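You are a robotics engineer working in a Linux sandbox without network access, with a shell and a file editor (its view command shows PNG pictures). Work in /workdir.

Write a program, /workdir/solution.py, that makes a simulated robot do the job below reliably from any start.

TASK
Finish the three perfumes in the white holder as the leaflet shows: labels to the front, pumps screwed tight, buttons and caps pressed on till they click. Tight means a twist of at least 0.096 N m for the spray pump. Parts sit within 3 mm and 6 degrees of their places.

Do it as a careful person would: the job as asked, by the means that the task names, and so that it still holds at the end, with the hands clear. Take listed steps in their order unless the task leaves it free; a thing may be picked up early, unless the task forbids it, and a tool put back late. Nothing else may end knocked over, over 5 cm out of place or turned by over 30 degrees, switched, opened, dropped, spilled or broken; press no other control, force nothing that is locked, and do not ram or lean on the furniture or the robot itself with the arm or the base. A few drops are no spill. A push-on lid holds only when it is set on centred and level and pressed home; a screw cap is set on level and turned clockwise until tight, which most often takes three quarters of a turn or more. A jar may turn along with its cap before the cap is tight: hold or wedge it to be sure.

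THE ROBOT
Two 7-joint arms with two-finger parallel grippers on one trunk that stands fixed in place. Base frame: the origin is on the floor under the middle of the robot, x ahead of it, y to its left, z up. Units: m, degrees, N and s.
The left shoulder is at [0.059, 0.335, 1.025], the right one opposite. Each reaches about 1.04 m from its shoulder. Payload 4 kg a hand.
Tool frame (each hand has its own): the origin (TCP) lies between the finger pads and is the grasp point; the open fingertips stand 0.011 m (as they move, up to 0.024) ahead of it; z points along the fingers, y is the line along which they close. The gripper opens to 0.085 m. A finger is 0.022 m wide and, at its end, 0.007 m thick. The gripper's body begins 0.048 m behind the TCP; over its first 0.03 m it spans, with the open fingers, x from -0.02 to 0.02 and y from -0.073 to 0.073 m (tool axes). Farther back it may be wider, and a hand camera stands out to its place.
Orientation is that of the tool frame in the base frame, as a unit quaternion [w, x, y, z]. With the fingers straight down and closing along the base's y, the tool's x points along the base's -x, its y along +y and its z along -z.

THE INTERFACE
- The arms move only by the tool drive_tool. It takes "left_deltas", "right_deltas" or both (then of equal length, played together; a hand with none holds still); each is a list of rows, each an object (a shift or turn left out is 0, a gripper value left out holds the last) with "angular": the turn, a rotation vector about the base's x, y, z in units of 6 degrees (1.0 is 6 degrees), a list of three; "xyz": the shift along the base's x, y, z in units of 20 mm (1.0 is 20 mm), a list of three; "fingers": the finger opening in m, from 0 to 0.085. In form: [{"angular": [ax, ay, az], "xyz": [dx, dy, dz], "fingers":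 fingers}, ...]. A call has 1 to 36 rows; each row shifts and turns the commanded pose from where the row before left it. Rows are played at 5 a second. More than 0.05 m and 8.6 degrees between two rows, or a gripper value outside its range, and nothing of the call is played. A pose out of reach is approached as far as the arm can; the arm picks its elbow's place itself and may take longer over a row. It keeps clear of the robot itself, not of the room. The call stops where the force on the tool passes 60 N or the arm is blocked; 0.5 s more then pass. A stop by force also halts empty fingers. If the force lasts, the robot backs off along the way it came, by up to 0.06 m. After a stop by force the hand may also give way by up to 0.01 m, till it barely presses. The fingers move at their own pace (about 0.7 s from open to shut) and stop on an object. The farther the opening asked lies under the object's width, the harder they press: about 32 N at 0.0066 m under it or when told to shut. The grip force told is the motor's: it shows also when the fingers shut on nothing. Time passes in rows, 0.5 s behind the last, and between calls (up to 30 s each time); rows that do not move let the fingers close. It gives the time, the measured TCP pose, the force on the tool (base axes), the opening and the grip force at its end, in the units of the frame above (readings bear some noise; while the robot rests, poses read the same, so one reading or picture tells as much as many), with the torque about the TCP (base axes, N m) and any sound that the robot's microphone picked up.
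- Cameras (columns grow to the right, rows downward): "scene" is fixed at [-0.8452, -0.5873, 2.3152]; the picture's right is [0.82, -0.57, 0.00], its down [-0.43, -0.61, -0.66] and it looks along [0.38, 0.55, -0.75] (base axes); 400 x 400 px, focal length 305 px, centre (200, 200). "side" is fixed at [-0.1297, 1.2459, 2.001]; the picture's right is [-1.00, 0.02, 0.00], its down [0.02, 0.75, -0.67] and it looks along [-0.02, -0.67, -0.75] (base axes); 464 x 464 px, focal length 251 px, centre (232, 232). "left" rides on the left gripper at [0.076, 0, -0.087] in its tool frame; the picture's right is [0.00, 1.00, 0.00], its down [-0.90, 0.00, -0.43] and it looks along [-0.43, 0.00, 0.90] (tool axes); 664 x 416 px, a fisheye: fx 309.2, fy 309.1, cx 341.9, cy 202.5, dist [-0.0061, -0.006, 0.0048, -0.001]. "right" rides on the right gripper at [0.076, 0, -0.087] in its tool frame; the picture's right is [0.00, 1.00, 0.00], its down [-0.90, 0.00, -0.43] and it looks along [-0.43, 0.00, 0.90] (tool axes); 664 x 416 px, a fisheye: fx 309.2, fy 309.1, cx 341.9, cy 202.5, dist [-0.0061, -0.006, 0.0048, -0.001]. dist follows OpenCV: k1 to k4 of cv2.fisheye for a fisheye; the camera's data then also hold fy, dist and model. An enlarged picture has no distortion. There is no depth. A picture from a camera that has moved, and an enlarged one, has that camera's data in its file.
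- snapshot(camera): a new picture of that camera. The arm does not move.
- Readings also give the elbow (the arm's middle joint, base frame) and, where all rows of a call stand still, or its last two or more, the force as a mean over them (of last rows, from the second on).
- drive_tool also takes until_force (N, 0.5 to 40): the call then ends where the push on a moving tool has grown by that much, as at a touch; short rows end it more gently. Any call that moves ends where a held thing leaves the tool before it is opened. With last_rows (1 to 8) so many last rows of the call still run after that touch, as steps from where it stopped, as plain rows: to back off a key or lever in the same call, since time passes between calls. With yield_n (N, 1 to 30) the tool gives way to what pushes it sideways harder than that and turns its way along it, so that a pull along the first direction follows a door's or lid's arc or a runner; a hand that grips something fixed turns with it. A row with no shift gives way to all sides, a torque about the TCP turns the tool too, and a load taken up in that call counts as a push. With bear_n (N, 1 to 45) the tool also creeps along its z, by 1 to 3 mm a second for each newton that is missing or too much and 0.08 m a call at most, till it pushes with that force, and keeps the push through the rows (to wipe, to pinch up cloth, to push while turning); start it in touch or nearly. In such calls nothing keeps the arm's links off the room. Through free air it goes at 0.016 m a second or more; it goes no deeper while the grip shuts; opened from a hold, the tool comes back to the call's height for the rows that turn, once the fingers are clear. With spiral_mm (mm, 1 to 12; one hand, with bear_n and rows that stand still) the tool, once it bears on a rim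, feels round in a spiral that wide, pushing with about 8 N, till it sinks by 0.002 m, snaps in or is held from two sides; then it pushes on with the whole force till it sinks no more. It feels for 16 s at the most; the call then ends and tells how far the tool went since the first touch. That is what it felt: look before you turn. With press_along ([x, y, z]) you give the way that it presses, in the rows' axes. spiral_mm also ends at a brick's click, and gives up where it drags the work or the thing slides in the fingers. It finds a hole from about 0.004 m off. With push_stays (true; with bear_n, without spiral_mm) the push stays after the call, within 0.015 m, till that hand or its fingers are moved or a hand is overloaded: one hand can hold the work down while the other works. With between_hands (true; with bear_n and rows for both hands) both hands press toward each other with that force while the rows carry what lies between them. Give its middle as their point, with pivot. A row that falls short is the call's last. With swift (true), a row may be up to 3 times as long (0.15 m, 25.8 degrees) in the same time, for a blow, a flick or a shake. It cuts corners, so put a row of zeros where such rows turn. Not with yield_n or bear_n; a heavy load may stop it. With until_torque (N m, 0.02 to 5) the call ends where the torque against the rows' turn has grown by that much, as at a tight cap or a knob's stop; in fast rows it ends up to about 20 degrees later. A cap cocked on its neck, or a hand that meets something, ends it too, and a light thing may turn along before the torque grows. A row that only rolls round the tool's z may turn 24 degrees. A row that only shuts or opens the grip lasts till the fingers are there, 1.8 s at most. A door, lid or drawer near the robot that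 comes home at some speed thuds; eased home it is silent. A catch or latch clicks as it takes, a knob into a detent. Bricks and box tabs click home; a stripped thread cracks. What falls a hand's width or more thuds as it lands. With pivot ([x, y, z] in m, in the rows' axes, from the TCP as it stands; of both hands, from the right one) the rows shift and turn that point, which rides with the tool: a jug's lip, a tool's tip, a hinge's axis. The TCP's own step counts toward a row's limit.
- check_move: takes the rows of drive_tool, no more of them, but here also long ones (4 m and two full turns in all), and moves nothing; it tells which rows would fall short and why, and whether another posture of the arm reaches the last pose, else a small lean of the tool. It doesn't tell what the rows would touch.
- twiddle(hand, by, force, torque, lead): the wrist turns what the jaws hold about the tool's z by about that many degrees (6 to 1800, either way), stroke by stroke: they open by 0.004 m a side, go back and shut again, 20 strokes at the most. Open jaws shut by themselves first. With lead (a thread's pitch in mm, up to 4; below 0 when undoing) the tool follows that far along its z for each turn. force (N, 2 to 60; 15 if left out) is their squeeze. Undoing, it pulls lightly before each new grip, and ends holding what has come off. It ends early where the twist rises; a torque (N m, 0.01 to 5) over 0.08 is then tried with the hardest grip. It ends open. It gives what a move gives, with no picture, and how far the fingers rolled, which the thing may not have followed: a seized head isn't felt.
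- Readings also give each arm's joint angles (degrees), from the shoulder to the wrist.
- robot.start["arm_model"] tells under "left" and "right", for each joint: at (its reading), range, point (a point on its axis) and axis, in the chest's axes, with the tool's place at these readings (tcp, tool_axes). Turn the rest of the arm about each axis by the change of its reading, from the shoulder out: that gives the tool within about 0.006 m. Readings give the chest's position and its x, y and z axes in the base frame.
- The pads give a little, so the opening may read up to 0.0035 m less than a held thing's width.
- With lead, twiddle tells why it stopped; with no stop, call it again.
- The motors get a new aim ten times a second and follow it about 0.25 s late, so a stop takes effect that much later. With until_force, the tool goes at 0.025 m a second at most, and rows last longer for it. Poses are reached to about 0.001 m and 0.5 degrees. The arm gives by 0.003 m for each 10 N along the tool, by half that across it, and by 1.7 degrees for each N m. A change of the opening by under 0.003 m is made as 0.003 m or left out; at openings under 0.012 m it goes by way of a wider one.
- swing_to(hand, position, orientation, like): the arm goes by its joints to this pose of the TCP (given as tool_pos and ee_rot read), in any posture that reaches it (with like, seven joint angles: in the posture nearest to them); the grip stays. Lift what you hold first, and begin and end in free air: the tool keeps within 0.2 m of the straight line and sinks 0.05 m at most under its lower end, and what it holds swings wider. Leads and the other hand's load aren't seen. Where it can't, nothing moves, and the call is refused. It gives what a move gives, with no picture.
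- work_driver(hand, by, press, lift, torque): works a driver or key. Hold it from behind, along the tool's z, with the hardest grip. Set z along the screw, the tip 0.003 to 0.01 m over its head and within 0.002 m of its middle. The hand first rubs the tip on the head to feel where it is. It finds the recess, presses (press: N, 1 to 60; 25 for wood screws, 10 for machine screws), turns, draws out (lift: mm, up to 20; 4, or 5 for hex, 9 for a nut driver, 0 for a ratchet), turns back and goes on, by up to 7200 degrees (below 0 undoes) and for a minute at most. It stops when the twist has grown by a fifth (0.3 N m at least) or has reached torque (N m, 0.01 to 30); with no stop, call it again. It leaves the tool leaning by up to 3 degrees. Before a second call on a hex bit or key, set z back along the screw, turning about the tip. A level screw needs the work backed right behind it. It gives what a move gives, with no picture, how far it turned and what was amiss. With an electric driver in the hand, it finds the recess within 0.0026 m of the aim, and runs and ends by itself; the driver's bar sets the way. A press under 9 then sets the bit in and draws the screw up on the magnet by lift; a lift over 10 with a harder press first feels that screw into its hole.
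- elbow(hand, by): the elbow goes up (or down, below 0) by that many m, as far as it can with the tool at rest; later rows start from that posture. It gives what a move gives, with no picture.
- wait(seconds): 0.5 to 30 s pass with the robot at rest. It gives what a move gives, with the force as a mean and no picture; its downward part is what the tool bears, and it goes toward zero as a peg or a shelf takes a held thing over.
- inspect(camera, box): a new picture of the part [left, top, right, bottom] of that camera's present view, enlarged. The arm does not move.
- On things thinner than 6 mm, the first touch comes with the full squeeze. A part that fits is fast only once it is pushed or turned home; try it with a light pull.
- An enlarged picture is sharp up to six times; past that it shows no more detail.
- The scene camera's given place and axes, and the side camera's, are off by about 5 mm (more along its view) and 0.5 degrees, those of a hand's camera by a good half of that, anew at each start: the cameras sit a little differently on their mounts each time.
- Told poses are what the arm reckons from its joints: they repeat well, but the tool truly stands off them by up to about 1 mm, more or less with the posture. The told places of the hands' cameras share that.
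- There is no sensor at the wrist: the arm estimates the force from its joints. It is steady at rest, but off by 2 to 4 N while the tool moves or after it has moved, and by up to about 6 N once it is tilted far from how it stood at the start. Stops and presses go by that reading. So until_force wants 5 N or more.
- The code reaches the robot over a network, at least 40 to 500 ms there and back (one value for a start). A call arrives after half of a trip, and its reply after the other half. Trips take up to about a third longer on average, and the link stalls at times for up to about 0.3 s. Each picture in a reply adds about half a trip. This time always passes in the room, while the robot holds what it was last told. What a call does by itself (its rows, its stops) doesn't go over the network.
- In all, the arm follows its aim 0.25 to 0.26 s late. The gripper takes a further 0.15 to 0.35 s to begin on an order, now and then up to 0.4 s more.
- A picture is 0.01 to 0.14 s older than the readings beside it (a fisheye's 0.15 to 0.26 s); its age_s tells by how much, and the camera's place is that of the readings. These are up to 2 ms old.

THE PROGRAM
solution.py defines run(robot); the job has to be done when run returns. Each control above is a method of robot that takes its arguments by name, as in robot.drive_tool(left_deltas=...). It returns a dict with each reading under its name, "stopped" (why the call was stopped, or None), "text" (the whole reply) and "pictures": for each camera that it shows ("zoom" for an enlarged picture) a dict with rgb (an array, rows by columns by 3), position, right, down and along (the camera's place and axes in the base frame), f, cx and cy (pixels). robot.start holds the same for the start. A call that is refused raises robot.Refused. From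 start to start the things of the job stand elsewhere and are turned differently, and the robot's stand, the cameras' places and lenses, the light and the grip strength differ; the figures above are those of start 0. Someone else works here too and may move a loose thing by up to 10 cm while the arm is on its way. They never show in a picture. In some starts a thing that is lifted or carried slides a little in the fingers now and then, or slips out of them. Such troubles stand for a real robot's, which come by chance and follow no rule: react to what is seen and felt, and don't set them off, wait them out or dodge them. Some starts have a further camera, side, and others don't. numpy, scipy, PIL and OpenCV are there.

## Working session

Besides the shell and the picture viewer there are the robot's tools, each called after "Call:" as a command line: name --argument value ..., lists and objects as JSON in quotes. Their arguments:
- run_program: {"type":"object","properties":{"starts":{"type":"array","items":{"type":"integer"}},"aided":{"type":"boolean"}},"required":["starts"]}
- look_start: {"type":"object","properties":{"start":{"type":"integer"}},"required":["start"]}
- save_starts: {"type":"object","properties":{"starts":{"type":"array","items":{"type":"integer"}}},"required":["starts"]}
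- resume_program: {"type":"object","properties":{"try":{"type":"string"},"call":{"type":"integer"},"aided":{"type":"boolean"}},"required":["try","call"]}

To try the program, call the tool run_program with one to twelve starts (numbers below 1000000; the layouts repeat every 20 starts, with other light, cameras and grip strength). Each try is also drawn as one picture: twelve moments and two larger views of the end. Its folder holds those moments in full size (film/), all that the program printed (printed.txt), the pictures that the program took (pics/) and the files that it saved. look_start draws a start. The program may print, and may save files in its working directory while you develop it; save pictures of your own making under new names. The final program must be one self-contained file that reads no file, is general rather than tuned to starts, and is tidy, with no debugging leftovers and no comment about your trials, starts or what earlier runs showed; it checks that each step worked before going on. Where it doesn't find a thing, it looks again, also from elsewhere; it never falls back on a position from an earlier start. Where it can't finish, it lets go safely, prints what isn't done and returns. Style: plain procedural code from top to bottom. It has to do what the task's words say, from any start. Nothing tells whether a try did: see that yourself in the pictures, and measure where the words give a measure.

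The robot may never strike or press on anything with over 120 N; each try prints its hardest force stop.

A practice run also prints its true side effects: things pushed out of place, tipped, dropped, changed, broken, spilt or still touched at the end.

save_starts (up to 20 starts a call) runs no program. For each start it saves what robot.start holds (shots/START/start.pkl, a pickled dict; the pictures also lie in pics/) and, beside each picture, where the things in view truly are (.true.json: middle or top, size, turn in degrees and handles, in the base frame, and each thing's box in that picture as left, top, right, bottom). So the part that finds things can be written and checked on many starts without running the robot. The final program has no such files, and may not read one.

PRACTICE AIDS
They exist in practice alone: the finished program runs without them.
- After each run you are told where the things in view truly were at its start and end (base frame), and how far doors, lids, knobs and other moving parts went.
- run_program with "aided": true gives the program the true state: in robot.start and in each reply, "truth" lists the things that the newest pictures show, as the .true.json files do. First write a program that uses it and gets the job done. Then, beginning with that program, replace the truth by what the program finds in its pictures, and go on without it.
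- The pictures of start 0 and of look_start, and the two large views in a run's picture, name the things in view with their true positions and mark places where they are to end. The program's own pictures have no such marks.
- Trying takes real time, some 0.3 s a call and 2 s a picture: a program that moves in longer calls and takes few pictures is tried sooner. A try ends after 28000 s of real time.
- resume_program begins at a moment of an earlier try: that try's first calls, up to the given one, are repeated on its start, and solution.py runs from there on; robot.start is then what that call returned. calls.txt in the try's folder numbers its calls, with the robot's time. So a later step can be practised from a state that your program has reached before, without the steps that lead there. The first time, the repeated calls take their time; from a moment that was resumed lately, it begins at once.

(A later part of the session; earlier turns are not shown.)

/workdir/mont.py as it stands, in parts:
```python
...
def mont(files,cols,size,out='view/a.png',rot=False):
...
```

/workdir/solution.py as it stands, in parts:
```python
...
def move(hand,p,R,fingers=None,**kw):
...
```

View /workdir/view/a.png

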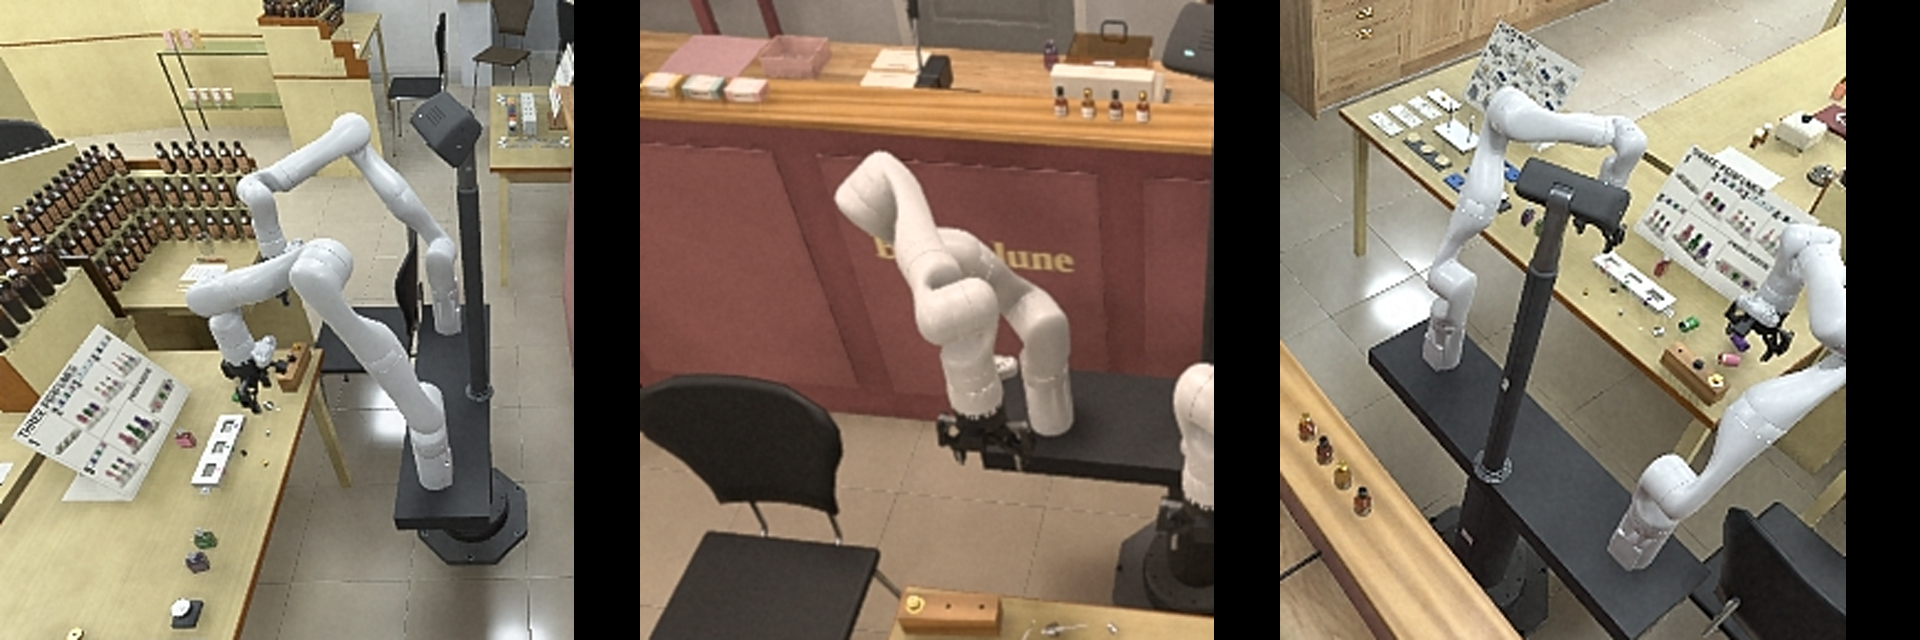

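```bash
mkdir -p /workdir/src; cd /workdir/src; cat > a_head.py <<'EOF'
import itertools

import cv2
import numpy as np
from scipy.ndimage import map_coordinates
from scipy.optimize import least_squares
from scipy.spatial.transform import Rotation

HANDS = ('left', 'right')
X, Y, Z = np.eye(3)
TABLE = 0.74
TRANSIT = 0.95
WRIST = 0.3095
S = {}


class Trouble(Exception):
    """A step did not go as planned."""


# ---------------------------------------------------------------- geometry

def unit(v):
    return v / np.maximum(np.linalg.norm(v, axis=-1, keepdims=True), 1e-12)


def wrap(angle):
    return (angle + 180) % 360 - 180


def rot(axis, degrees=1.0):
    return Rotation.from_rotvec(np.radians(degrees) * np.asarray(axis, float)).as_matrix()


def rotvec(R):
    return np.degrees(Rotation.from_matrix(R).as_rotvec())


def pose(p=(0, 0, 0), R=np.eye(3)):
    T = np.eye(4)
    T[:3, :3], T[:3, 3] = R, p
    return T


def moved(T, shift):
    return pose(T[:3, 3] + shift, T[:3, :3])


def at_height(T, z):
    return moved(T, (z - T[2, 3]) * Z)


def place(T, points):
    return np.asarray(points) @ T[:3, :3].T + T[:3, 3]


def hand_turn(heading, tilt=0.0, lean=0.0):
    """Tool axes: the camera's side faces `heading`, the fingers tilt toward that side and lean across it."""
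    return rot(Z, heading) @ rot((lean, -tilt, 0)) @ np.diag([1.0, -1.0, -1.0])


def hand_angles(R):
    x, y, z, w = Rotation.from_matrix(R @ np.diag([1.0, -1.0, -1.0])).as_quat()
    heading = wrap(2 * np.degrees(np.arctan2(z, w)))
    lean, tilt, _ = rotvec(rot(Z, -heading) @ R @ np.diag([1.0, -1.0, -1.0]))
    return np.array([heading, -tilt, lean])

EOF
cat > b_motion.py <<'EOF'

# ------------------------------------------------------------------ motion

def tool(hand):
    w, x, y, z = S['now'][hand + '_ee_rot']
    return pose(S['now'][hand + '_tool_pos'], Rotation.from_quat([x, y, z, w]).as_matrix())


def width(hand):
    return S['now'][hand + '_width']


def force(hand):
    return np.array(S['now'][hand + '_contact_force'])


def note(hand, reply, aim=None):
    """Keep a reply's readings, and the pose from which the hand's next rows start."""
    S['now'] = reply
    there = aim is not None and not reply['stopped'] and np.linalg.norm(aim[:3, 3] - tool(hand)[:3, 3]) < 0.003
    S['aim'][hand] = aim if there else tool(hand)
    return reply


def rows_through(start, path, step=np.inf, turn=np.inf):
    rows = []
    for T in path:
        shift, spin = T[:3, 3] - start[:3, 3], rotvec(T[:3, :3] @ start[:3, :3].T)
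        n = int(max(1, np.ceil(np.linalg.norm(shift) / step), np.ceil(np.linalg.norm(spin) / turn)))
        rows += [({'xyz': list(shift / n / 0.02), 'angular': list(spin / n / 6)},
                  pose(start[:3, 3] + shift * k / n, rot(spin * k / n) @ start[:3, :3])) for k in range(1, n + 1)]
        start = T
    return rows


def drive(hand, path, step=0.04, fingers=None, **options):
    rows = rows_through(S['aim'][hand], path, step, 8.0)
    for first in range(0, len(rows), 36):
        part = rows[first:first + 36]
        deltas = [row if fingers is None else dict(row, fingers=float(fingers)) for row, _ in part]
        reply = note(hand, S['robot'].drive_tool(**{hand + '_deltas': deltas}, **options), part[-1][1])
        if reply['stopped']:
            break
    return reply


def grip(hand, opening):
    reply = S['robot'].drive_tool(**{hand + '_deltas': [{'fingers': float(opening)}]})
    return note(hand, reply, S['aim'][hand])


def settle(hand, goal, within=0.0004):
    """Take out the small error that the arm leaves at the end of a move."""
    for _ in range(3):
        miss = goal[:3, 3] - tool(hand)[:3, 3]
        if np.linalg.norm(miss) < within:
            break
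        drive(hand, [moved(S['aim'][hand], miss * 0.8)])


def stretch(hand, T):
    return np.linalg.norm(T[:3, 3] - WRIST * T[:3, 2] - S['shoulder'][hand])


def in_reach(hand, T):
    return 0.29 < stretch(hand, T) < 0.727


def bearing(hand, p):
    dx, dy = (np.asarray(p) - S['shoulder'][hand])[:2]
    return np.degrees(np.arctan2(dy, dx))


def feasible(hand, path):
    rows = [row for row, _ in rows_through(S['aim'][hand], path)]
    try:
        return 'fall short' not in S['robot'].check_move(**{hand + '_deltas': rows})['text']
    except S['robot'].Refused:
        return False


def sweep(a, b):
    """Poses between two (x, y, z, heading, tilt, lean) vectors."""
    n = int(max(1, np.ceil(np.abs(b[3:] - a[3:]).max() / 45)))
    return [pose(v[:3], hand_turn(*v[3:])) for v in np.linspace(a, b, n + 1)[1:]]


def routes(hand, start, goal, level=False):
    """Ways through free air; with `level`, what the hand holds only turns about the vertical."""
    a, b = (np.r_[T[:3, 3], hand_angles(T[:3, :3])] for T in (start, goal))
    middle = (a[:3] + b[:3]) / 2
    outward = (middle - S['shoulder'][hand]) * [1, 1, 0]
    middle -= unit(outward) * (np.linalg.norm(outward) - np.clip(np.linalg.norm(outward), 0.48, 0.56))
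    middle[2] = max(middle[2], TRANSIT)
    twists = [wrap(v[3] - bearing(hand, v[:3])) + bearing(hand, v[:3]) for v in (a, b)]
    turn = twists[1] - twists[0]
    for turn in [turn, turn - 360 * np.sign(turn)][:1 + (abs(turn) > 20)]:
        b[3] = a[3] + turn
        tilts = a[4:] if level else np.zeros(2)
        first, second = np.r_[middle, a[3], tilts], np.r_[middle, b[3], tilts]
        ways = [sweep(a, b), sweep(a, first) + sweep(first, second) + sweep(second, b)]
        for way in ways[::1 if abs(turn) < 100 else -1]:
            if all(0.26 < stretch(hand, T) < 0.731 for T in way):
                yield way


def travel(hand, goal, then=(), level=False, fingers=None):
    """Go through free air to `goal`, in a posture from which the poses `then` can be reached."""
    for way in routes(hand, S['aim'][hand], goal, level):
        if feasible(hand, way + list(then)):
            if drive(hand, way, fingers=fingers)['stopped']:
                raise Trouble('a move was stopped: %s' % S['now']['stopped'])
            return True
    return False

EOF
cat > c_camera.py <<'EOF'

# ----------------------------------------------------------------- cameras

def camera_pose(picture):
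    return pose(picture['position'], np.column_stack([picture[k] for k in ('right', 'down', 'along')]))


def corrected(hand, picture):
    """A picture with its camera's pose put right by the hand's calibration."""
    return dict(picture, T=camera_pose(picture) @ S['fix'][hand])


def project(view, points):
    x, y, z = np.moveaxis((np.asarray(points) - view['T'][:3, 3]) @ view['T'][:3, :3], -1, 0)
    if view.get('model') == 'fisheye':
        r = np.maximum(np.hypot(x, y), 1e-9)
        angle = np.arctan2(r, z)
        scale = angle * (1 + sum(k * angle ** (2 * n + 2) for n, k in enumerate(view['dist']))) / r
    else:
        scale = 1 / np.maximum(z, 1e-3)
    return np.stack([view['f'] * x * scale + view['cx'], view.get('fy', view['f']) * y * scale + view['cy']], -1) - 0.5


def cast(view, pixels, z):
    """Where the rays through pixels of an enlarged picture meet the height z."""
    flat = (np.asarray(pixels, float) + 0.5 - [view['cx'], view['cy']]) / view['f']
    rays = np.concatenate([flat, np.ones_like(flat[..., :1])], -1) @ view['T'][:3, :3].T
    return view['T'][:3, 3] + rays * (z - view['T'][2, 3]) / np.minimum(rays[..., 2:], -1e-3)


def zoom(hand, centre, size):
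    """An enlarged picture of about `size` metres round a point."""
    lens = S['robot'].start['pictures'][hand]
    view = dict(lens, T=tool(hand) @ S['mount'][hand] @ S['fix'][hand])
    half = lens['f'] * np.arctan(size / 2 / np.linalg.norm(centre - view['T'][:3, 3]))
    limits = np.array(lens['rgb'].shape[1::-1])
    middle = np.clip(project(view, centre), 10, limits - 10)
    box = np.r_[np.maximum(middle - half, 0), np.minimum(middle + half, limits)]
    reply = S['robot'].inspect(camera=hand, box=[int(round(v)) for v in box])
    return dict(corrected(hand, reply['pictures']['zoom']), hand=hand, tool=tool(hand), width=width(hand))


def begin(robot):
    S.clear()
    S.update(robot=robot, now=robot.start, aim={}, shoulder={}, mount={}, fix={})
    for hand in HANDS:
        S['aim'][hand] = tool(hand)
        S['shoulder'][hand] = np.add(robot.start['arm_model'][hand]['point'][1], robot.start['chest position'])
        S['mount'][hand] = np.linalg.inv(tool(hand)) @ camera_pose(robot.start['pictures'][hand])
        S['fix'][hand] = np.eye(4)

EOF
cat > dbg.py <<'EOF'

import pickle, time
LOG = open('log.txt', 'w')
def log(*a):
    print(*[np.round(x, 4).tolist() if isinstance(x, np.ndarray) else (round(x, 4) if isinstance(x, float) else x) for x in a], file=LOG, flush=True)
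_zoom = zoom
CNT = [0]
def zoom(hand, centre, size):
    v = _zoom(hand, centre, size)
    CNT[0] += 1
    w = {k: x for k, x in v.items() if k != 'rgb'}
    w['png'] = cv2.imencode('.jpg', v['rgb'][:, :, ::-1], [1, 97, cv2.IMWRITE_JPEG_SAMPLING_FACTOR, cv2.IMWRITE_JPEG_SAMPLING_FACTOR_444])[1]
    w['centre'] = centre; w['truth'] = S['now'].get('truth'); w['tag'] = S.get('tag')
    pickle.dump(w, open('v%03d.pkl' % CNT[0], 'wb'))
    log('  zoom', CNT[0], hand, S.get('tag'))
    return v
_note = note
def note(hand, reply, aim=None):
    r = _note(hand, reply, aim)
    extra = {k: v for k, v in reply.items() if not k.startswith(('left_', 'right_', 'chest', 'left joints', 'right joints')) and k not in ('t', 'text', 'pictures', 'truth', 'stopped')}
    log('   ', hand[0], reply['t'], tool(hand)[:3, 3], np.round(hand_angles(tool(hand)[:3, :3]), 1), 'err', None if aim is None else np.round(1000 * (tool(hand) - aim)[:3, 3], 1), 'q', np.round(reply[hand + '_joint angles']).astype(int), 'F', force(hand), 'w', width(hand), reply['stopped'] or '', extra or '')
    return r
_feasible = feasible
def feasible(hand, path):
    rows = [row for row, _ in rows_through(S['aim'][hand], path)]
    try:
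        t = S['robot'].check_move(**{hand + '_deltas': rows})['text']
    except S['robot'].Refused as e:
        log('    refused', e); return False
    if 'fall short' in t: log('    check', len(rows), t[:150])
    return 'fall short' not in t
EOF
cat > x_collect.py <<'EOF'
def run(robot):
    begin(robot)
    for hand, ys in (('left', (0.54, 0.30, 0.06)), ('right', (-0.18, -0.42))):
        S['tag'] = 'finger0'
        zoom(hand, place(tool(hand), [0, 0, 0.0]), 0.13)
        for y in ys:
            T = pose((0.60, y, 1.09), hand_turn(0, 17))
            ok = travel(hand, T)
            S['tag'] = 'tile'
            zoom(hand, np.array([0.69, y, TABLE]), 0.44)
            if y in (0.30, -0.18):
                S['tag'] = 'finger'
                zoom(hand, place(tool(hand), [0, 0, 0.0]), 0.13)
        travel(hand, pose((0.5, 0.45 if hand == 'left' else -0.45, 1.05), hand_turn(0, 0)))
EOF
cd ..; cat src/a_head.py src/b_motion.py src/c_camera.py src/dbg.py src/x_collect.py > solution.py
```

```text
(no output)
```

Call:
run_program --starts '[1]'

```text
start 1: the program ran to its end; ended at 33 s after 23 calls; force stops 0; side effects: none; picture: runs/006_start1/film.png
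truly, at the start (base frame, m): square bottle middle [0.594, 0.376, 0.78], turned 89.0 degrees; square bottle middle [0.656, 0.229, 0.78], turned -69.0 degrees; square bottle middle [0.665, 0.315, 0.78], turned 93.0 degrees; spray pump middle [0.586, -0.343, 0.787], turned -104.0 degrees; spray button middle [0.636, -0.116, 0.746], turned -5.0 degrees; tall overcap middle [0.754, -0.147, 0.756], turned -142.0 degrees; spray pump middle [0.636, -0.166, 0.758], turned -43.0 degrees; spray button middle [0.57, -0.09, 0.746], turned 136.0 degrees; tall overcap middle [0.515, -0.326, 0.756], turned 110.0 degrees; spray pump middle [0.599, -0.287, 0.787], turned -104.0 degrees; spray button middle [0.577, 0.127, 0.748], turned -68.0 degrees; tall overcap middle [0.768, 0.1, 0.756], turned -11.0 degrees; pump rest middle [0.599, -0.287, 0.77], turned -104.0 degrees
truly, at the end (base frame, m): square bottle middle [0.594, 0.376, 0.78], turned 89.0 degrees; square bottle middle [0.656, 0.229, 0.78], turned -69.0 degrees; square bottle middle [0.665, 0.315, 0.78], turned 93.0 degrees; spray pump middle [0.586, -0.343, 0.787], turned -104.0 degrees; spray button middle [0.636, -0.116, 0.746], turned -5.0 degrees; tall overcap middle [0.754, -0.147, 0.756], turned -142.0 degrees; spray pump middle [0.636, -0.166, 0.758], turned -43.0 degrees; spray button middle [0.57, -0.09, 0.746], turned 136.0 degrees; tall overcap middle [0.515, -0.326, 0.756], turned 110.0 degrees; spray pump middle [0.599, -0.287, 0.787], turned -104.0 degrees; spray button middle [0.577, 0.127, 0.748], turned -68.0 degrees; tall overcap middle [0.768, 0.1, 0.756], turned -11.0 degrees; pressure gauge middle [0.605, 0.515, 0.766], turned -90.0 degrees; gauge rest middle [0.605, 0.515, 0.748], turned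 -90.0 degrees; pump rest middle [0.599, -0.287, 0.77], turned -104.0 degrees; inlet frame middle [0.565, 0.65, 0.746], turned -90.0 degrees
```

```bash
cd /workdir; cat runs/006_start1/log.txt; cat > load.py <<'EOF'
import pickle,cv2,glob,numpy as np
def load(f):
    v=pickle.load(open(f,'rb')); v['rgb']=cv2.imdecode(v.pop('png'),1)[:,:,::-1].copy(); v['file']=f; return v
EOF
python3 -c "
from load import *; from mont import mont
vs=[load(f) for f in sorted(glob.glob('runs/006_start1/v*.pkl'))]
print([(v['f'],v['cx'],v['cy']) for v in vs])
mont([v['rgb'][:,:,::-1] for v in vs if v['tag']!='finger0'],4,480)"
```

```text
  zoom 1 left finger0
    l 8.8 [0.6, 0.5402, 1.0902] [-0.1, 16.7, -0.1] err [0.0, 0.2, 0.2] q [-22, 26, 6, 67, -11, 72, 29] F [0.8, -0.4, -0.8] w 0.0853  
  zoom 2 left tile
    l 12.0 [0.5999, 0.2999, 1.0904] [-0.1, 16.7, 0.2] err [-0.1, -0.1, 0.4] q [6, 19, 3, 77, 0, 67, -3] F [0.7, -0.4, -0.4] w 0.0853  
  zoom 3 left tile
  zoom 4 left finger
    l 15.5 [0.6004, 0.0603, 1.0899] [-0.1, 16.7, 0.2] err [0.4, 0.3, -0.1] q [32, 30, 1, 60, 8, 76, -32] F [-0.6, -0.3, -1.4] w 0.0853  
  zoom 5 left tile
    l 19.6 [0.4994, 0.451, 1.0504] [0.2, 0.1, 0.1] err [-0.6, 1.0, 0.4] q [-11, 20, 7, 81, -2, 79, 17] F [0.6, -0.2, -1.2] w 0.0853  
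  zoom 6 right finger0
    r 27.3 [0.6004, -0.1797, 1.0893] [0.0, 16.7, 0.0] err [0.4, 0.3, -0.7] q [-1, 26, -32, 71, 22, 72, -31] F [-1.0, -0.5, 0.0] w 0.0853  
  zoom 7 right tile
  zoom 8 right finger
    r 30.7 [0.5998, -0.4199, 1.0891] [-0.2, 17.0, 0.3] err [-0.2, 0.1, -0.9] q [-33, 24, -34, 75, 13, 68, 0] F [0.3, 1.7, -0.3] w 0.0853  
  zoom 9 right tile
    r 33.2 [0.5, -0.45, 1.0496] [-0.1, 0.1, 0.0] err [0.0, 0.0, -0.4] q [-36, 24, -32, 80, 12, 80, 4] F [-1.5, 0.9, 2.8] w 0.0853  
[(476.2, 331.5, 172.9), (574.1, 333.0, 511.5), (573.8, 330.0, 512.4), (476.2, 331.5, 172.9), (573.8, 330.0, 511.4), (472.3, 326.2, 172.4), (571.4, 331.4, 509.7), (472.3, 326.2, 172.4), (571.4, 328.7, 508.9)]
```

View /workdir/view/a.png

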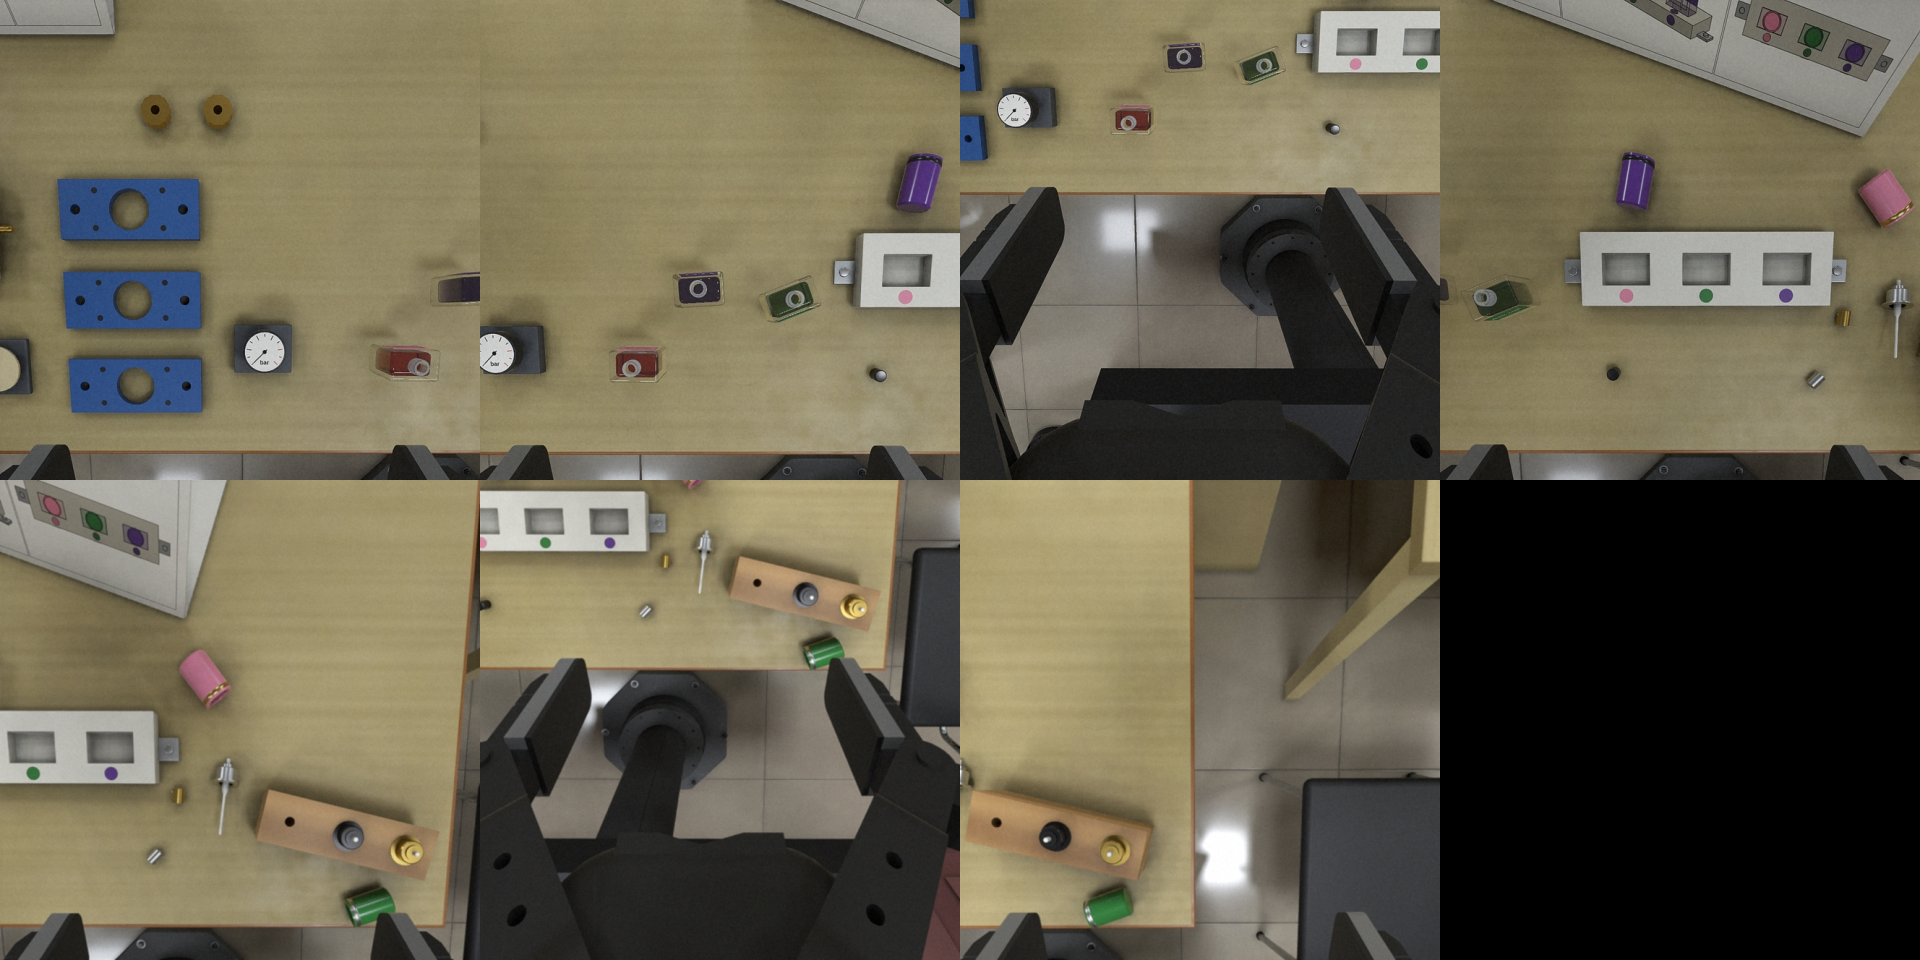

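```bash
cd /workdir; cat > src/x_collect.py <<'EOF'
def run(robot):
    begin(robot)
    tr = robot.start['truth']; tr = tr['things'] if isinstance(tr, dict) else tr
    hy = {0.4375: 0.03, 0.5245: -0.02, 0.4512: -0.02, 0.4517: 0.03, 0.375: -0.02, 0.5176: 0.03, 0.5112: 0.03}.get(robot.start['left_tool_pos'][0], 0.02)
    H = np.array([0.67, hy, 0.762])
    def look_from(hand, psi, beta, dist, off):
        R = hand_turn(psi, beta)
        m = S['mount'][hand]
        ray = R @ m[:3, :3] @ rot(X, off) @ Z
        T = pose(H - ray * dist - R @ m[:3, 3], R)
        for _ in range(30):
            if stretch(hand, T) < 0.70: break
            T = moved(T, -0.01 * unit((T[:3, 3] - S['shoulder'][hand]) * [1, 1, 0]))
        if travel(hand, T):
            S['tag'] = 'holder'
            zoom(hand, H, 0.30)
    for hand, ys in (('left', (0.54, 0.30, 0.06)), ('right', (-0.18, -0.42))):
        if hand == 'left':
            travel('right', pose((0.5, -0.45, 1.05), hand_turn(180, 0)))
        for psi, beta, dist, off in ((180, 0, 0.33, 5), (180, -25, 0.3, 10), (90, 0, 0.3, 10), (-90, 0, 0.3, 10), (0, 20, 0.30, 10), (0, 60, 0.3, 10), (-40, 50, 0.35, 15), (40, 50, 0.35, 15)):
            look_from(hand, psi, beta, dist, off)
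        for y in ys:
            T = pose((0.60, y, 1.09), hand_turn(0, 17))
            ok = travel(hand, T)
            S['tag'] = 'tile'
            zoom(hand, np.array([0.69, y, TABLE]), 0.44)
        travel(hand, pose((0.62, 0.40 if hand == 'left' else -0.2, 1.0), hand_turn(0, 45)))
        S['tag'] = 'finger'
        zoom(hand, place(tool(hand), [0, 0, 0.005]), 0.12)
        for s in (-1, 1):
            zoom(hand, place(tool(hand), [0, s * 0.045, 0.002]), 0.04)
        travel(hand, pose((0.5, 0.45 if hand == 'left' else -0.45, 1.05), hand_turn(0, 0)))
EOF
cat src/a_head.py src/b_motion.py src/c_camera.py src/dbg.py src/x_collect.py > solution.py
```

```text
(no output)
```

Call:
run_program --starts '[4,6,7]' --aided true

```text
start 4: the program ran to its end; ended at 110 s after 82 calls; force stops 0; side effects: none; picture: runs/007_start4/film.png
truly, at the start (base frame, m): square bottle middle [0.519, 0.209, 0.78], turned 19.0 degrees; square bottle middle [0.686, 0.263, 0.78], turned -63.0 degrees; square bottle middle [0.816, 0.166, 0.78], turned 60.0 degrees; spray pump middle [0.725, -0.356, 0.758], turned 49.0 degrees; spray button middle [0.569, -0.046, 0.746], turned -95.0 degrees; tall overcap middle [0.669, -0.385, 0.756], turned -35.0 degrees; spray pump middle [0.649, -0.219, 0.787], turned -64.0 degrees; spray button middle [0.532, -0.107, 0.746], turned 81.0 degrees; tall overcap middle [0.534, -0.237, 0.756], turned 43.0 degrees; spray pump middle [0.674, -0.272, 0.787], turned -64.0 degrees; spray button middle [0.563, 0.034, 0.746], turned -87.0 degrees; tall overcap middle [0.748, -0.135, 0.756], turned -54.0 degrees; pump rest middle [0.674, -0.272, 0.77], turned -64.0 degrees; pressure gauge middle [0.605, 0.465, 0.766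], turned -90.0 degrees; gauge rest middle [0.605, 0.465, 0.748], turned -90.0 degrees
truly, at the end (base frame, m): square bottle middle [0.519, 0.209, 0.78], turned 19.0 degrees; square bottle middle [0.686, 0.263, 0.78], turned -63.0 degrees; square bottle middle [0.816, 0.166, 0.78], turned 60.0 degrees; spray pump middle [0.725, -0.356, 0.758], turned 49.0 degrees; spray button middle [0.569, -0.046, 0.746], turned -95.0 degrees; tall overcap middle [0.669, -0.385, 0.756], turned -35.0 degrees; spray pump middle [0.649, -0.219, 0.787], turned -64.0 degrees; spray button middle [0.532, -0.107, 0.746], turned 81.0 degrees; tall overcap middle [0.534, -0.237, 0.756], turned 43.0 degrees; spray pump middle [0.674, -0.272, 0.787], turned -64.0 degrees; spray button middle [0.563, 0.034, 0.746], turned -87.0 degrees; tall overcap middle [0.748, -0.135, 0.756], turned -54.0 degrees; pressure gauge middle [0.605, 0.465, 0.766], turned -90.0 degrees; gauge rest middle [0.605, 0.465, 0.748], turned -90.0 degrees; inlet frame middle [0.565, 0.6, 0.746], turned -90.0 degrees; inlet frame middle [0.655, 0.6, 0.746], turned -90.0 degrees

start 6: the program ran to its end; ended at 102 s after 81 calls; force stops 0; side effects: none; picture: runs/007_start6/film.png
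truly, at the start (base frame, m): square bottle middle [0.748, 0.225, 0.78], turned 44.0 degrees; square bottle middle [0.597, 0.259, 0.78], turned -19.0 degrees; square bottle middle [0.577, 0.059, 0.78], turned -162.0 degrees; spray pump middle [0.554, -0.403, 0.787], turned -95.0 degrees; spray button middle [0.516, -0.034, 0.748], turned -104.0 degrees; tall overcap middle [0.649, -0.321, 0.756], turned -5.0 degrees; spray pump middle [0.589, -0.185, 0.757], turned -137.0 degrees; spray button middle [0.541, -0.072, 0.748], turned -92.0 degrees; tall overcap middle [0.726, -0.348, 0.756], turned -18.0 degrees; spray pump middle [0.56, -0.345, 0.787], turned -95.0 degrees; spray button middle [0.674, 0.204, 0.746], turned -78.0 degrees; tall overcap middle [0.691, -0.218, 0.756], turned -139.0 degrees; pump rest middle [0.56, -0.345, 0.77], turned -95.0 degrees
truly, at the end (base frame, m): square bottle middle [0.748, 0.225, 0.78], turned 44.0 degrees; square bottle middle [0.597, 0.259, 0.78], turned -19.0 degrees; square bottle middle [0.577, 0.059, 0.78], turned -162.0 degrees; spray pump middle [0.554, -0.403, 0.787], turned -95.0 degrees; spray button middle [0.516, -0.034, 0.748], turned -104.0 degrees; tall overcap middle [0.649, -0.321, 0.756], turned -5.0 degrees; spray pump middle [0.589, -0.185, 0.757], turned -137.0 degrees; spray button middle [0.541, -0.072, 0.748], turned -92.0 degrees; tall overcap middle [0.726, -0.348, 0.756], turned -18.0 degrees; spray pump middle [0.56, -0.345, 0.787], turned -95.0 degrees; spray button middle [0.674, 0.204, 0.746], turned -78.0 degrees; tall overcap middle [0.691, -0.218, 0.756], turned -139.0 degrees; pressure gauge middle [0.605, 0.465, 0.766], turned -90.0 degrees; pump rest middle [0.56, -0.345, 0.77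], turned -95.0 degrees; gauge rest middle [0.605, 0.465, 0.748], turned -90.0 degrees; inlet frame middle [0.565, 0.6, 0.746], turned -90.0 degrees

start 7: the program ran to its end; ended at 125 s after 82 calls; force stops 0; side effects: none; picture: runs/007_start7/film.png
truly, at the start (base frame, m): square bottle middle [0.779, 0.298, 0.78], turned 178.0 degrees; square bottle middle [0.718, 0.228, 0.78], turned -17.0 degrees; square bottle middle [0.544, 0.147, 0.78], turned -79.0 degrees; spray pump middle [0.658, -0.327, 0.787], turned -87.0 degrees; spray button middle [0.544, 0.091, 0.746], turned 179.0 degrees; tall overcap middle [0.604, -0.104, 0.756], turned 113.0 degrees; spray pump middle [0.554, -0.217, 0.758], turned 170.0 degrees; spray button middle [0.52, 0.05, 0.746], turned 52.0 degrees; tall overcap middle [0.757, -0.339, 0.756], turned 127.0 degrees; spray pump middle [0.655, -0.269, 0.787], turned -87.0 degrees; spray button middle [0.586, 0.025, 0.746], turned -27.0 degrees; tall overcap middle [0.744, -0.189, 0.756], turned 38.0 degrees; pump rest middle [0.655, -0.269, 0.77], turned -87.0 degrees
truly, at the end (base frame, m): square bottle middle [0.779, 0.298, 0.78], turned 178.0 degrees; square bottle middle [0.718, 0.228, 0.78], turned -17.0 degrees; square bottle middle [0.544, 0.147, 0.78], turned -79.0 degrees; spray pump middle [0.658, -0.327, 0.787], turned -87.0 degrees; spray button middle [0.544, 0.091, 0.746], turned 179.0 degrees; tall overcap middle [0.604, -0.104, 0.756], turned 113.0 degrees; spray pump middle [0.554, -0.217, 0.758], turned 170.0 degrees; spray button middle [0.52, 0.05, 0.746], turned 52.0 degrees; tall overcap middle [0.757, -0.339, 0.756], turned 127.0 degrees; spray pump middle [0.655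, -0.269, 0.787], turned -87.0 degrees; spray button middle [0.586, 0.025, 0.746], turned -27.0 degrees; tall overcap middle [0.744, -0.189, 0.756], turned 38.0 degrees; pressure gauge middle [0.605, 0.515, 0.766], turned -90.0 degrees; gauge rest middle [0.605, 0.515, 0.748], turned -90.0 degrees; pump rest middle [0.655, -0.269, 0.77], turned -87.0 degrees; inlet frame middle [0.565, 0.65, 0.746], turned -90.0 degrees
```

```bash
cd /workdir; grep -v zoom runs/007_start4/log.txt | cut -c1-150 | head -40; python3 -c "
from load import *; from mont import mont
vs=[load(f) for f in sorted(glob.glob('runs/007_start4/v*.pkl'))]
mont([v['rgb'][:,:,::-1] for v in vs if v['tag']=='holder'][:6]+[(255*(v['rgb'][:,:,::-1]/255)**0.6).astype(np.uint8) for v in vs if v['tag']=='finger'][:3],3,500)"
```

```text
    r 7.9 [0.5357, -0.3685, 1.0374] [-67.8, -0.1, 0.2] err [0.3, -0.1, 0.3] q [-17, 25, -20, 77, 8, 79, -70] F [-2.5, 0.8, -0.8] w 0.0851  
    r 12.0 [0.5001, -0.4497, 1.0498] [179.8, -0.3, -0.2] err [0.1, 0.3, -0.2] q [-12, 20, 5, 81, -2, 79, -163] F [-0.5, 2.1, -1.3] w 0.0851  
    l 13.8 [0.606, -0.0036, 0.9831] [-180.0, 0.1, -0.1] err [0.1, -0.2, -0.5] q [22, 54, -33, 38, 26, 93, 138] F [-0.2, 1.5, 1.2] w 0.0851  
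    l 15.4 [0.5829, -0.0189, 0.9439] [-180.0, -25.0, 0.1] err [1.0, 0.3, 0.7] q [26, 38, -27, 81, 44, 53, 111] F [-0.2, 0.1, 1.2] w 0.0851  
    l 23.4 [0.535, 0.0378, 0.9533] [60.0, -0.0, -0.3] err [0.4, -0.4, -0.1] q [42, 38, 19, 71, -12, 73, -83] F [-0.8, 1.0, 1.0] w 0.0851  
    l 25.5 [0.619, 0.0136, 0.9636] [90.0, -0.1, 0.1] err [0.2, 0.4, 0.1] q [37, 52, 25, 42, -20, 89, -111] F [0.5, 1.5, -0.3] w 0.0851  
    l 32.3 [0.617, 0.0075, 0.9626] [-90.0, -0.0, -0.2] err [-0.5, 0.3, -0.9] q [26, 53, -14, 40, 11, 88, 55] F [-0.1, 2.7, -0.3] w 0.0851  
    l 35.6 [0.6035, -0.0204, 0.9535] [-0.1, 20.1, -0.1] err [-0.6, 0.4, 1.0] q [44, 39, 11, 72, 6, 54, -39] F [-0.1, 0.9, -0.4] w 0.0851  
    l 40.7 [0.4975, -0.0202, 0.8658] [0.0, 60.1, 0.0] err [0.4, 0.6, 0.2] q [38, 54, -39, 117, 112, 82, -152] F [-0.5, 0.3, 1.5] w 0.0851  
    l 42.8 [0.5119, 0.1118, 0.9168] [-40.1, 49.9, 0.2] err [-0.5, 0.7, 0.0] q [-24, 34, -51, 135, 170, 25, -140] F [-1.1, 0.8, 0.7] w 0.0851  
    l 46.4 [0.5055, -0.1448, 0.9165] [40.3, 50.1, -0.1] err [-1.2, 0.3, -0.3] q [62, 66, -18, 42, 62, 97, -118] F [1.2, -0.5, -0.1] w 0.0851  
    l 51.0 [0.5992, 0.5412, 1.0893] [-0.1, 17.1, -0.2] err [-0.8, 1.2, -0.7] q [-49, 32, -44, 67, 18, 73, 10] F [-0.1, 0.1, 0.6] w 0.0851  
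    l 53.1 [0.5998, 0.3016, 1.0894] [0.1, 17.0, 0.2] err [-0.2, 1.6, -0.6] q [-24, 25, -44, 76, 23, 69, -20] F [-0.9, 0.3, -0.8] w 0.0851  
    l 55.1 [0.5995, 0.0611, 1.089] [0.1, 17.0, 0.3] err [-0.5, 1.1, -1.0] q [12, 35, -39, 60, 33, 80, -46] F [-1.1, 1.7, -0.7] w 0.0851  
    l 57.8 [0.6191, 0.4008, 0.9995] [-0.1, 45.0, -0.2] err [-0.9, 0.8, -0.5] q [-39, 19, -34, 115, 38, 5, -26] F [0.0, 1.0, 1.1] w 0.0851  
    l 60.2 [0.4996, 0.4513, 1.049] [0.0, 0.3, -0.3] err [-0.4, 1.3, -1.0] q [-42, 26, -41, 80, 16, 81, 1] F [0.5, 1.4, -0.7] w 0.0851  
    r 68.0 [0.5613, -0.238, 1.0166] [45.1, -0.0, 0.0] err [0.2, -0.6, -0.6] q [3, 30, -13, 73, 6, 78, 30] F [-1.7, 1.5, -0.9] w 0.0851  
    r 73.4 [0.6221, -0.0251, 0.9843] [179.5, -0.0, 0.2] err [-0.1, -0.3, -0.0] q [18, 55, -38, 38, 30, 94, 139] F [-2.0, 0.3, 0.2] w 0.0851  
    r 75.0 [0.5818, -0.0208, 0.9436] [179.8, -25.0, -0.1] err [0.6, -0.7, -0.2] q [20, 36, -31, 86, 46, 51, 110] F [-2.1, -0.1, -0.8] w 0.0851  
    r 78.2 [0.6346, -0.0347, 0.9643] [89.7, -0.3, 0.2] err [0.2, 0.0, 0.0] q [22, 54, -19, 38, 16, 90, 56] F [-2.7, 2.4, -1.5] w 0.0851  
    r 85.2 [0.6336, -0.0419, 0.9634] [-90.2, -0.0, 0.0] err [-0.8, -0.2, -0.9] q [33, 52, 20, 42, -16, 88, -110] F [-3.1, 0.6, -0.8] w 0.0851  
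    r 88.5 [0.6041, -0.0197, 0.9527] [-0.2, 19.8, -0.1] err [-0.2, 0.2, -0.6] q [39, 36, 7, 77, 9, 52, -39] F [-1.2, 0.9, -2.7] w 0.0851  
    r 92.4 [0.4967, -0.0204, 0.8669] [-0.3, 60.1, 0.4] err [0.0, -0.5, 0.6] q [94, 53, 47, 126, -53, -24, -14] F [-3.4, -0.5, -0.2] w 0.0851  
    r 96.7 [0.5128, 0.112, 0.9169] [-40.4, 49.9, 0.3] err [0.1, 0.1, -0.7] q [60, 60, -14, 53, -122, -91, 59] F [-3.0, 0.9, 0.6] w 0.0851  
    r 100.5 [0.5131, -0.1522, 0.9177] [39.6, 49.9, 0.5] err [0.3, -0.1, 0.1] q [-33, 34, -52, 135, 3, -21, 33] F [-2.7, 0.5, -1.1] w 0.0851  
    r 103.0 [0.5998, -0.1796, 1.0917] [-0.2, 16.8, 0.4] err [-0.2, 0.4, 1.7] q [16, 23, -4, 72, 7, 69, -21] F [-3.1, 0.8, 0.2] w 0.0851  
    r 104.9 [0.6011, -0.4191, 1.0901] [0.0, 16.8, 0.3] err [1.1, 0.9, 0.1] q [-12, 21, -1, 75, -4, 68, 12] F [-0.9, 1.5, -0.8] w 0.0851  
    r 107.2 [0.6205, -0.2, 1.0008] [-0.2, 44.8, 0.2] err [0.5, 0.0, 0.8] q [43, 19, 29, 114, 34, 8, -51] F [-3.2, 0.3, -0.8] w 0.0851  
    r 110.0 [0.5005, -0.4491, 1.0505] [-0.5, 0.1, 0.5] err [0.5, 0.9, 0.5] q [-15, 20, 1, 80, -1, 79, 16] F [-1.4, 2.4, -0.3] w 0.0851  
```

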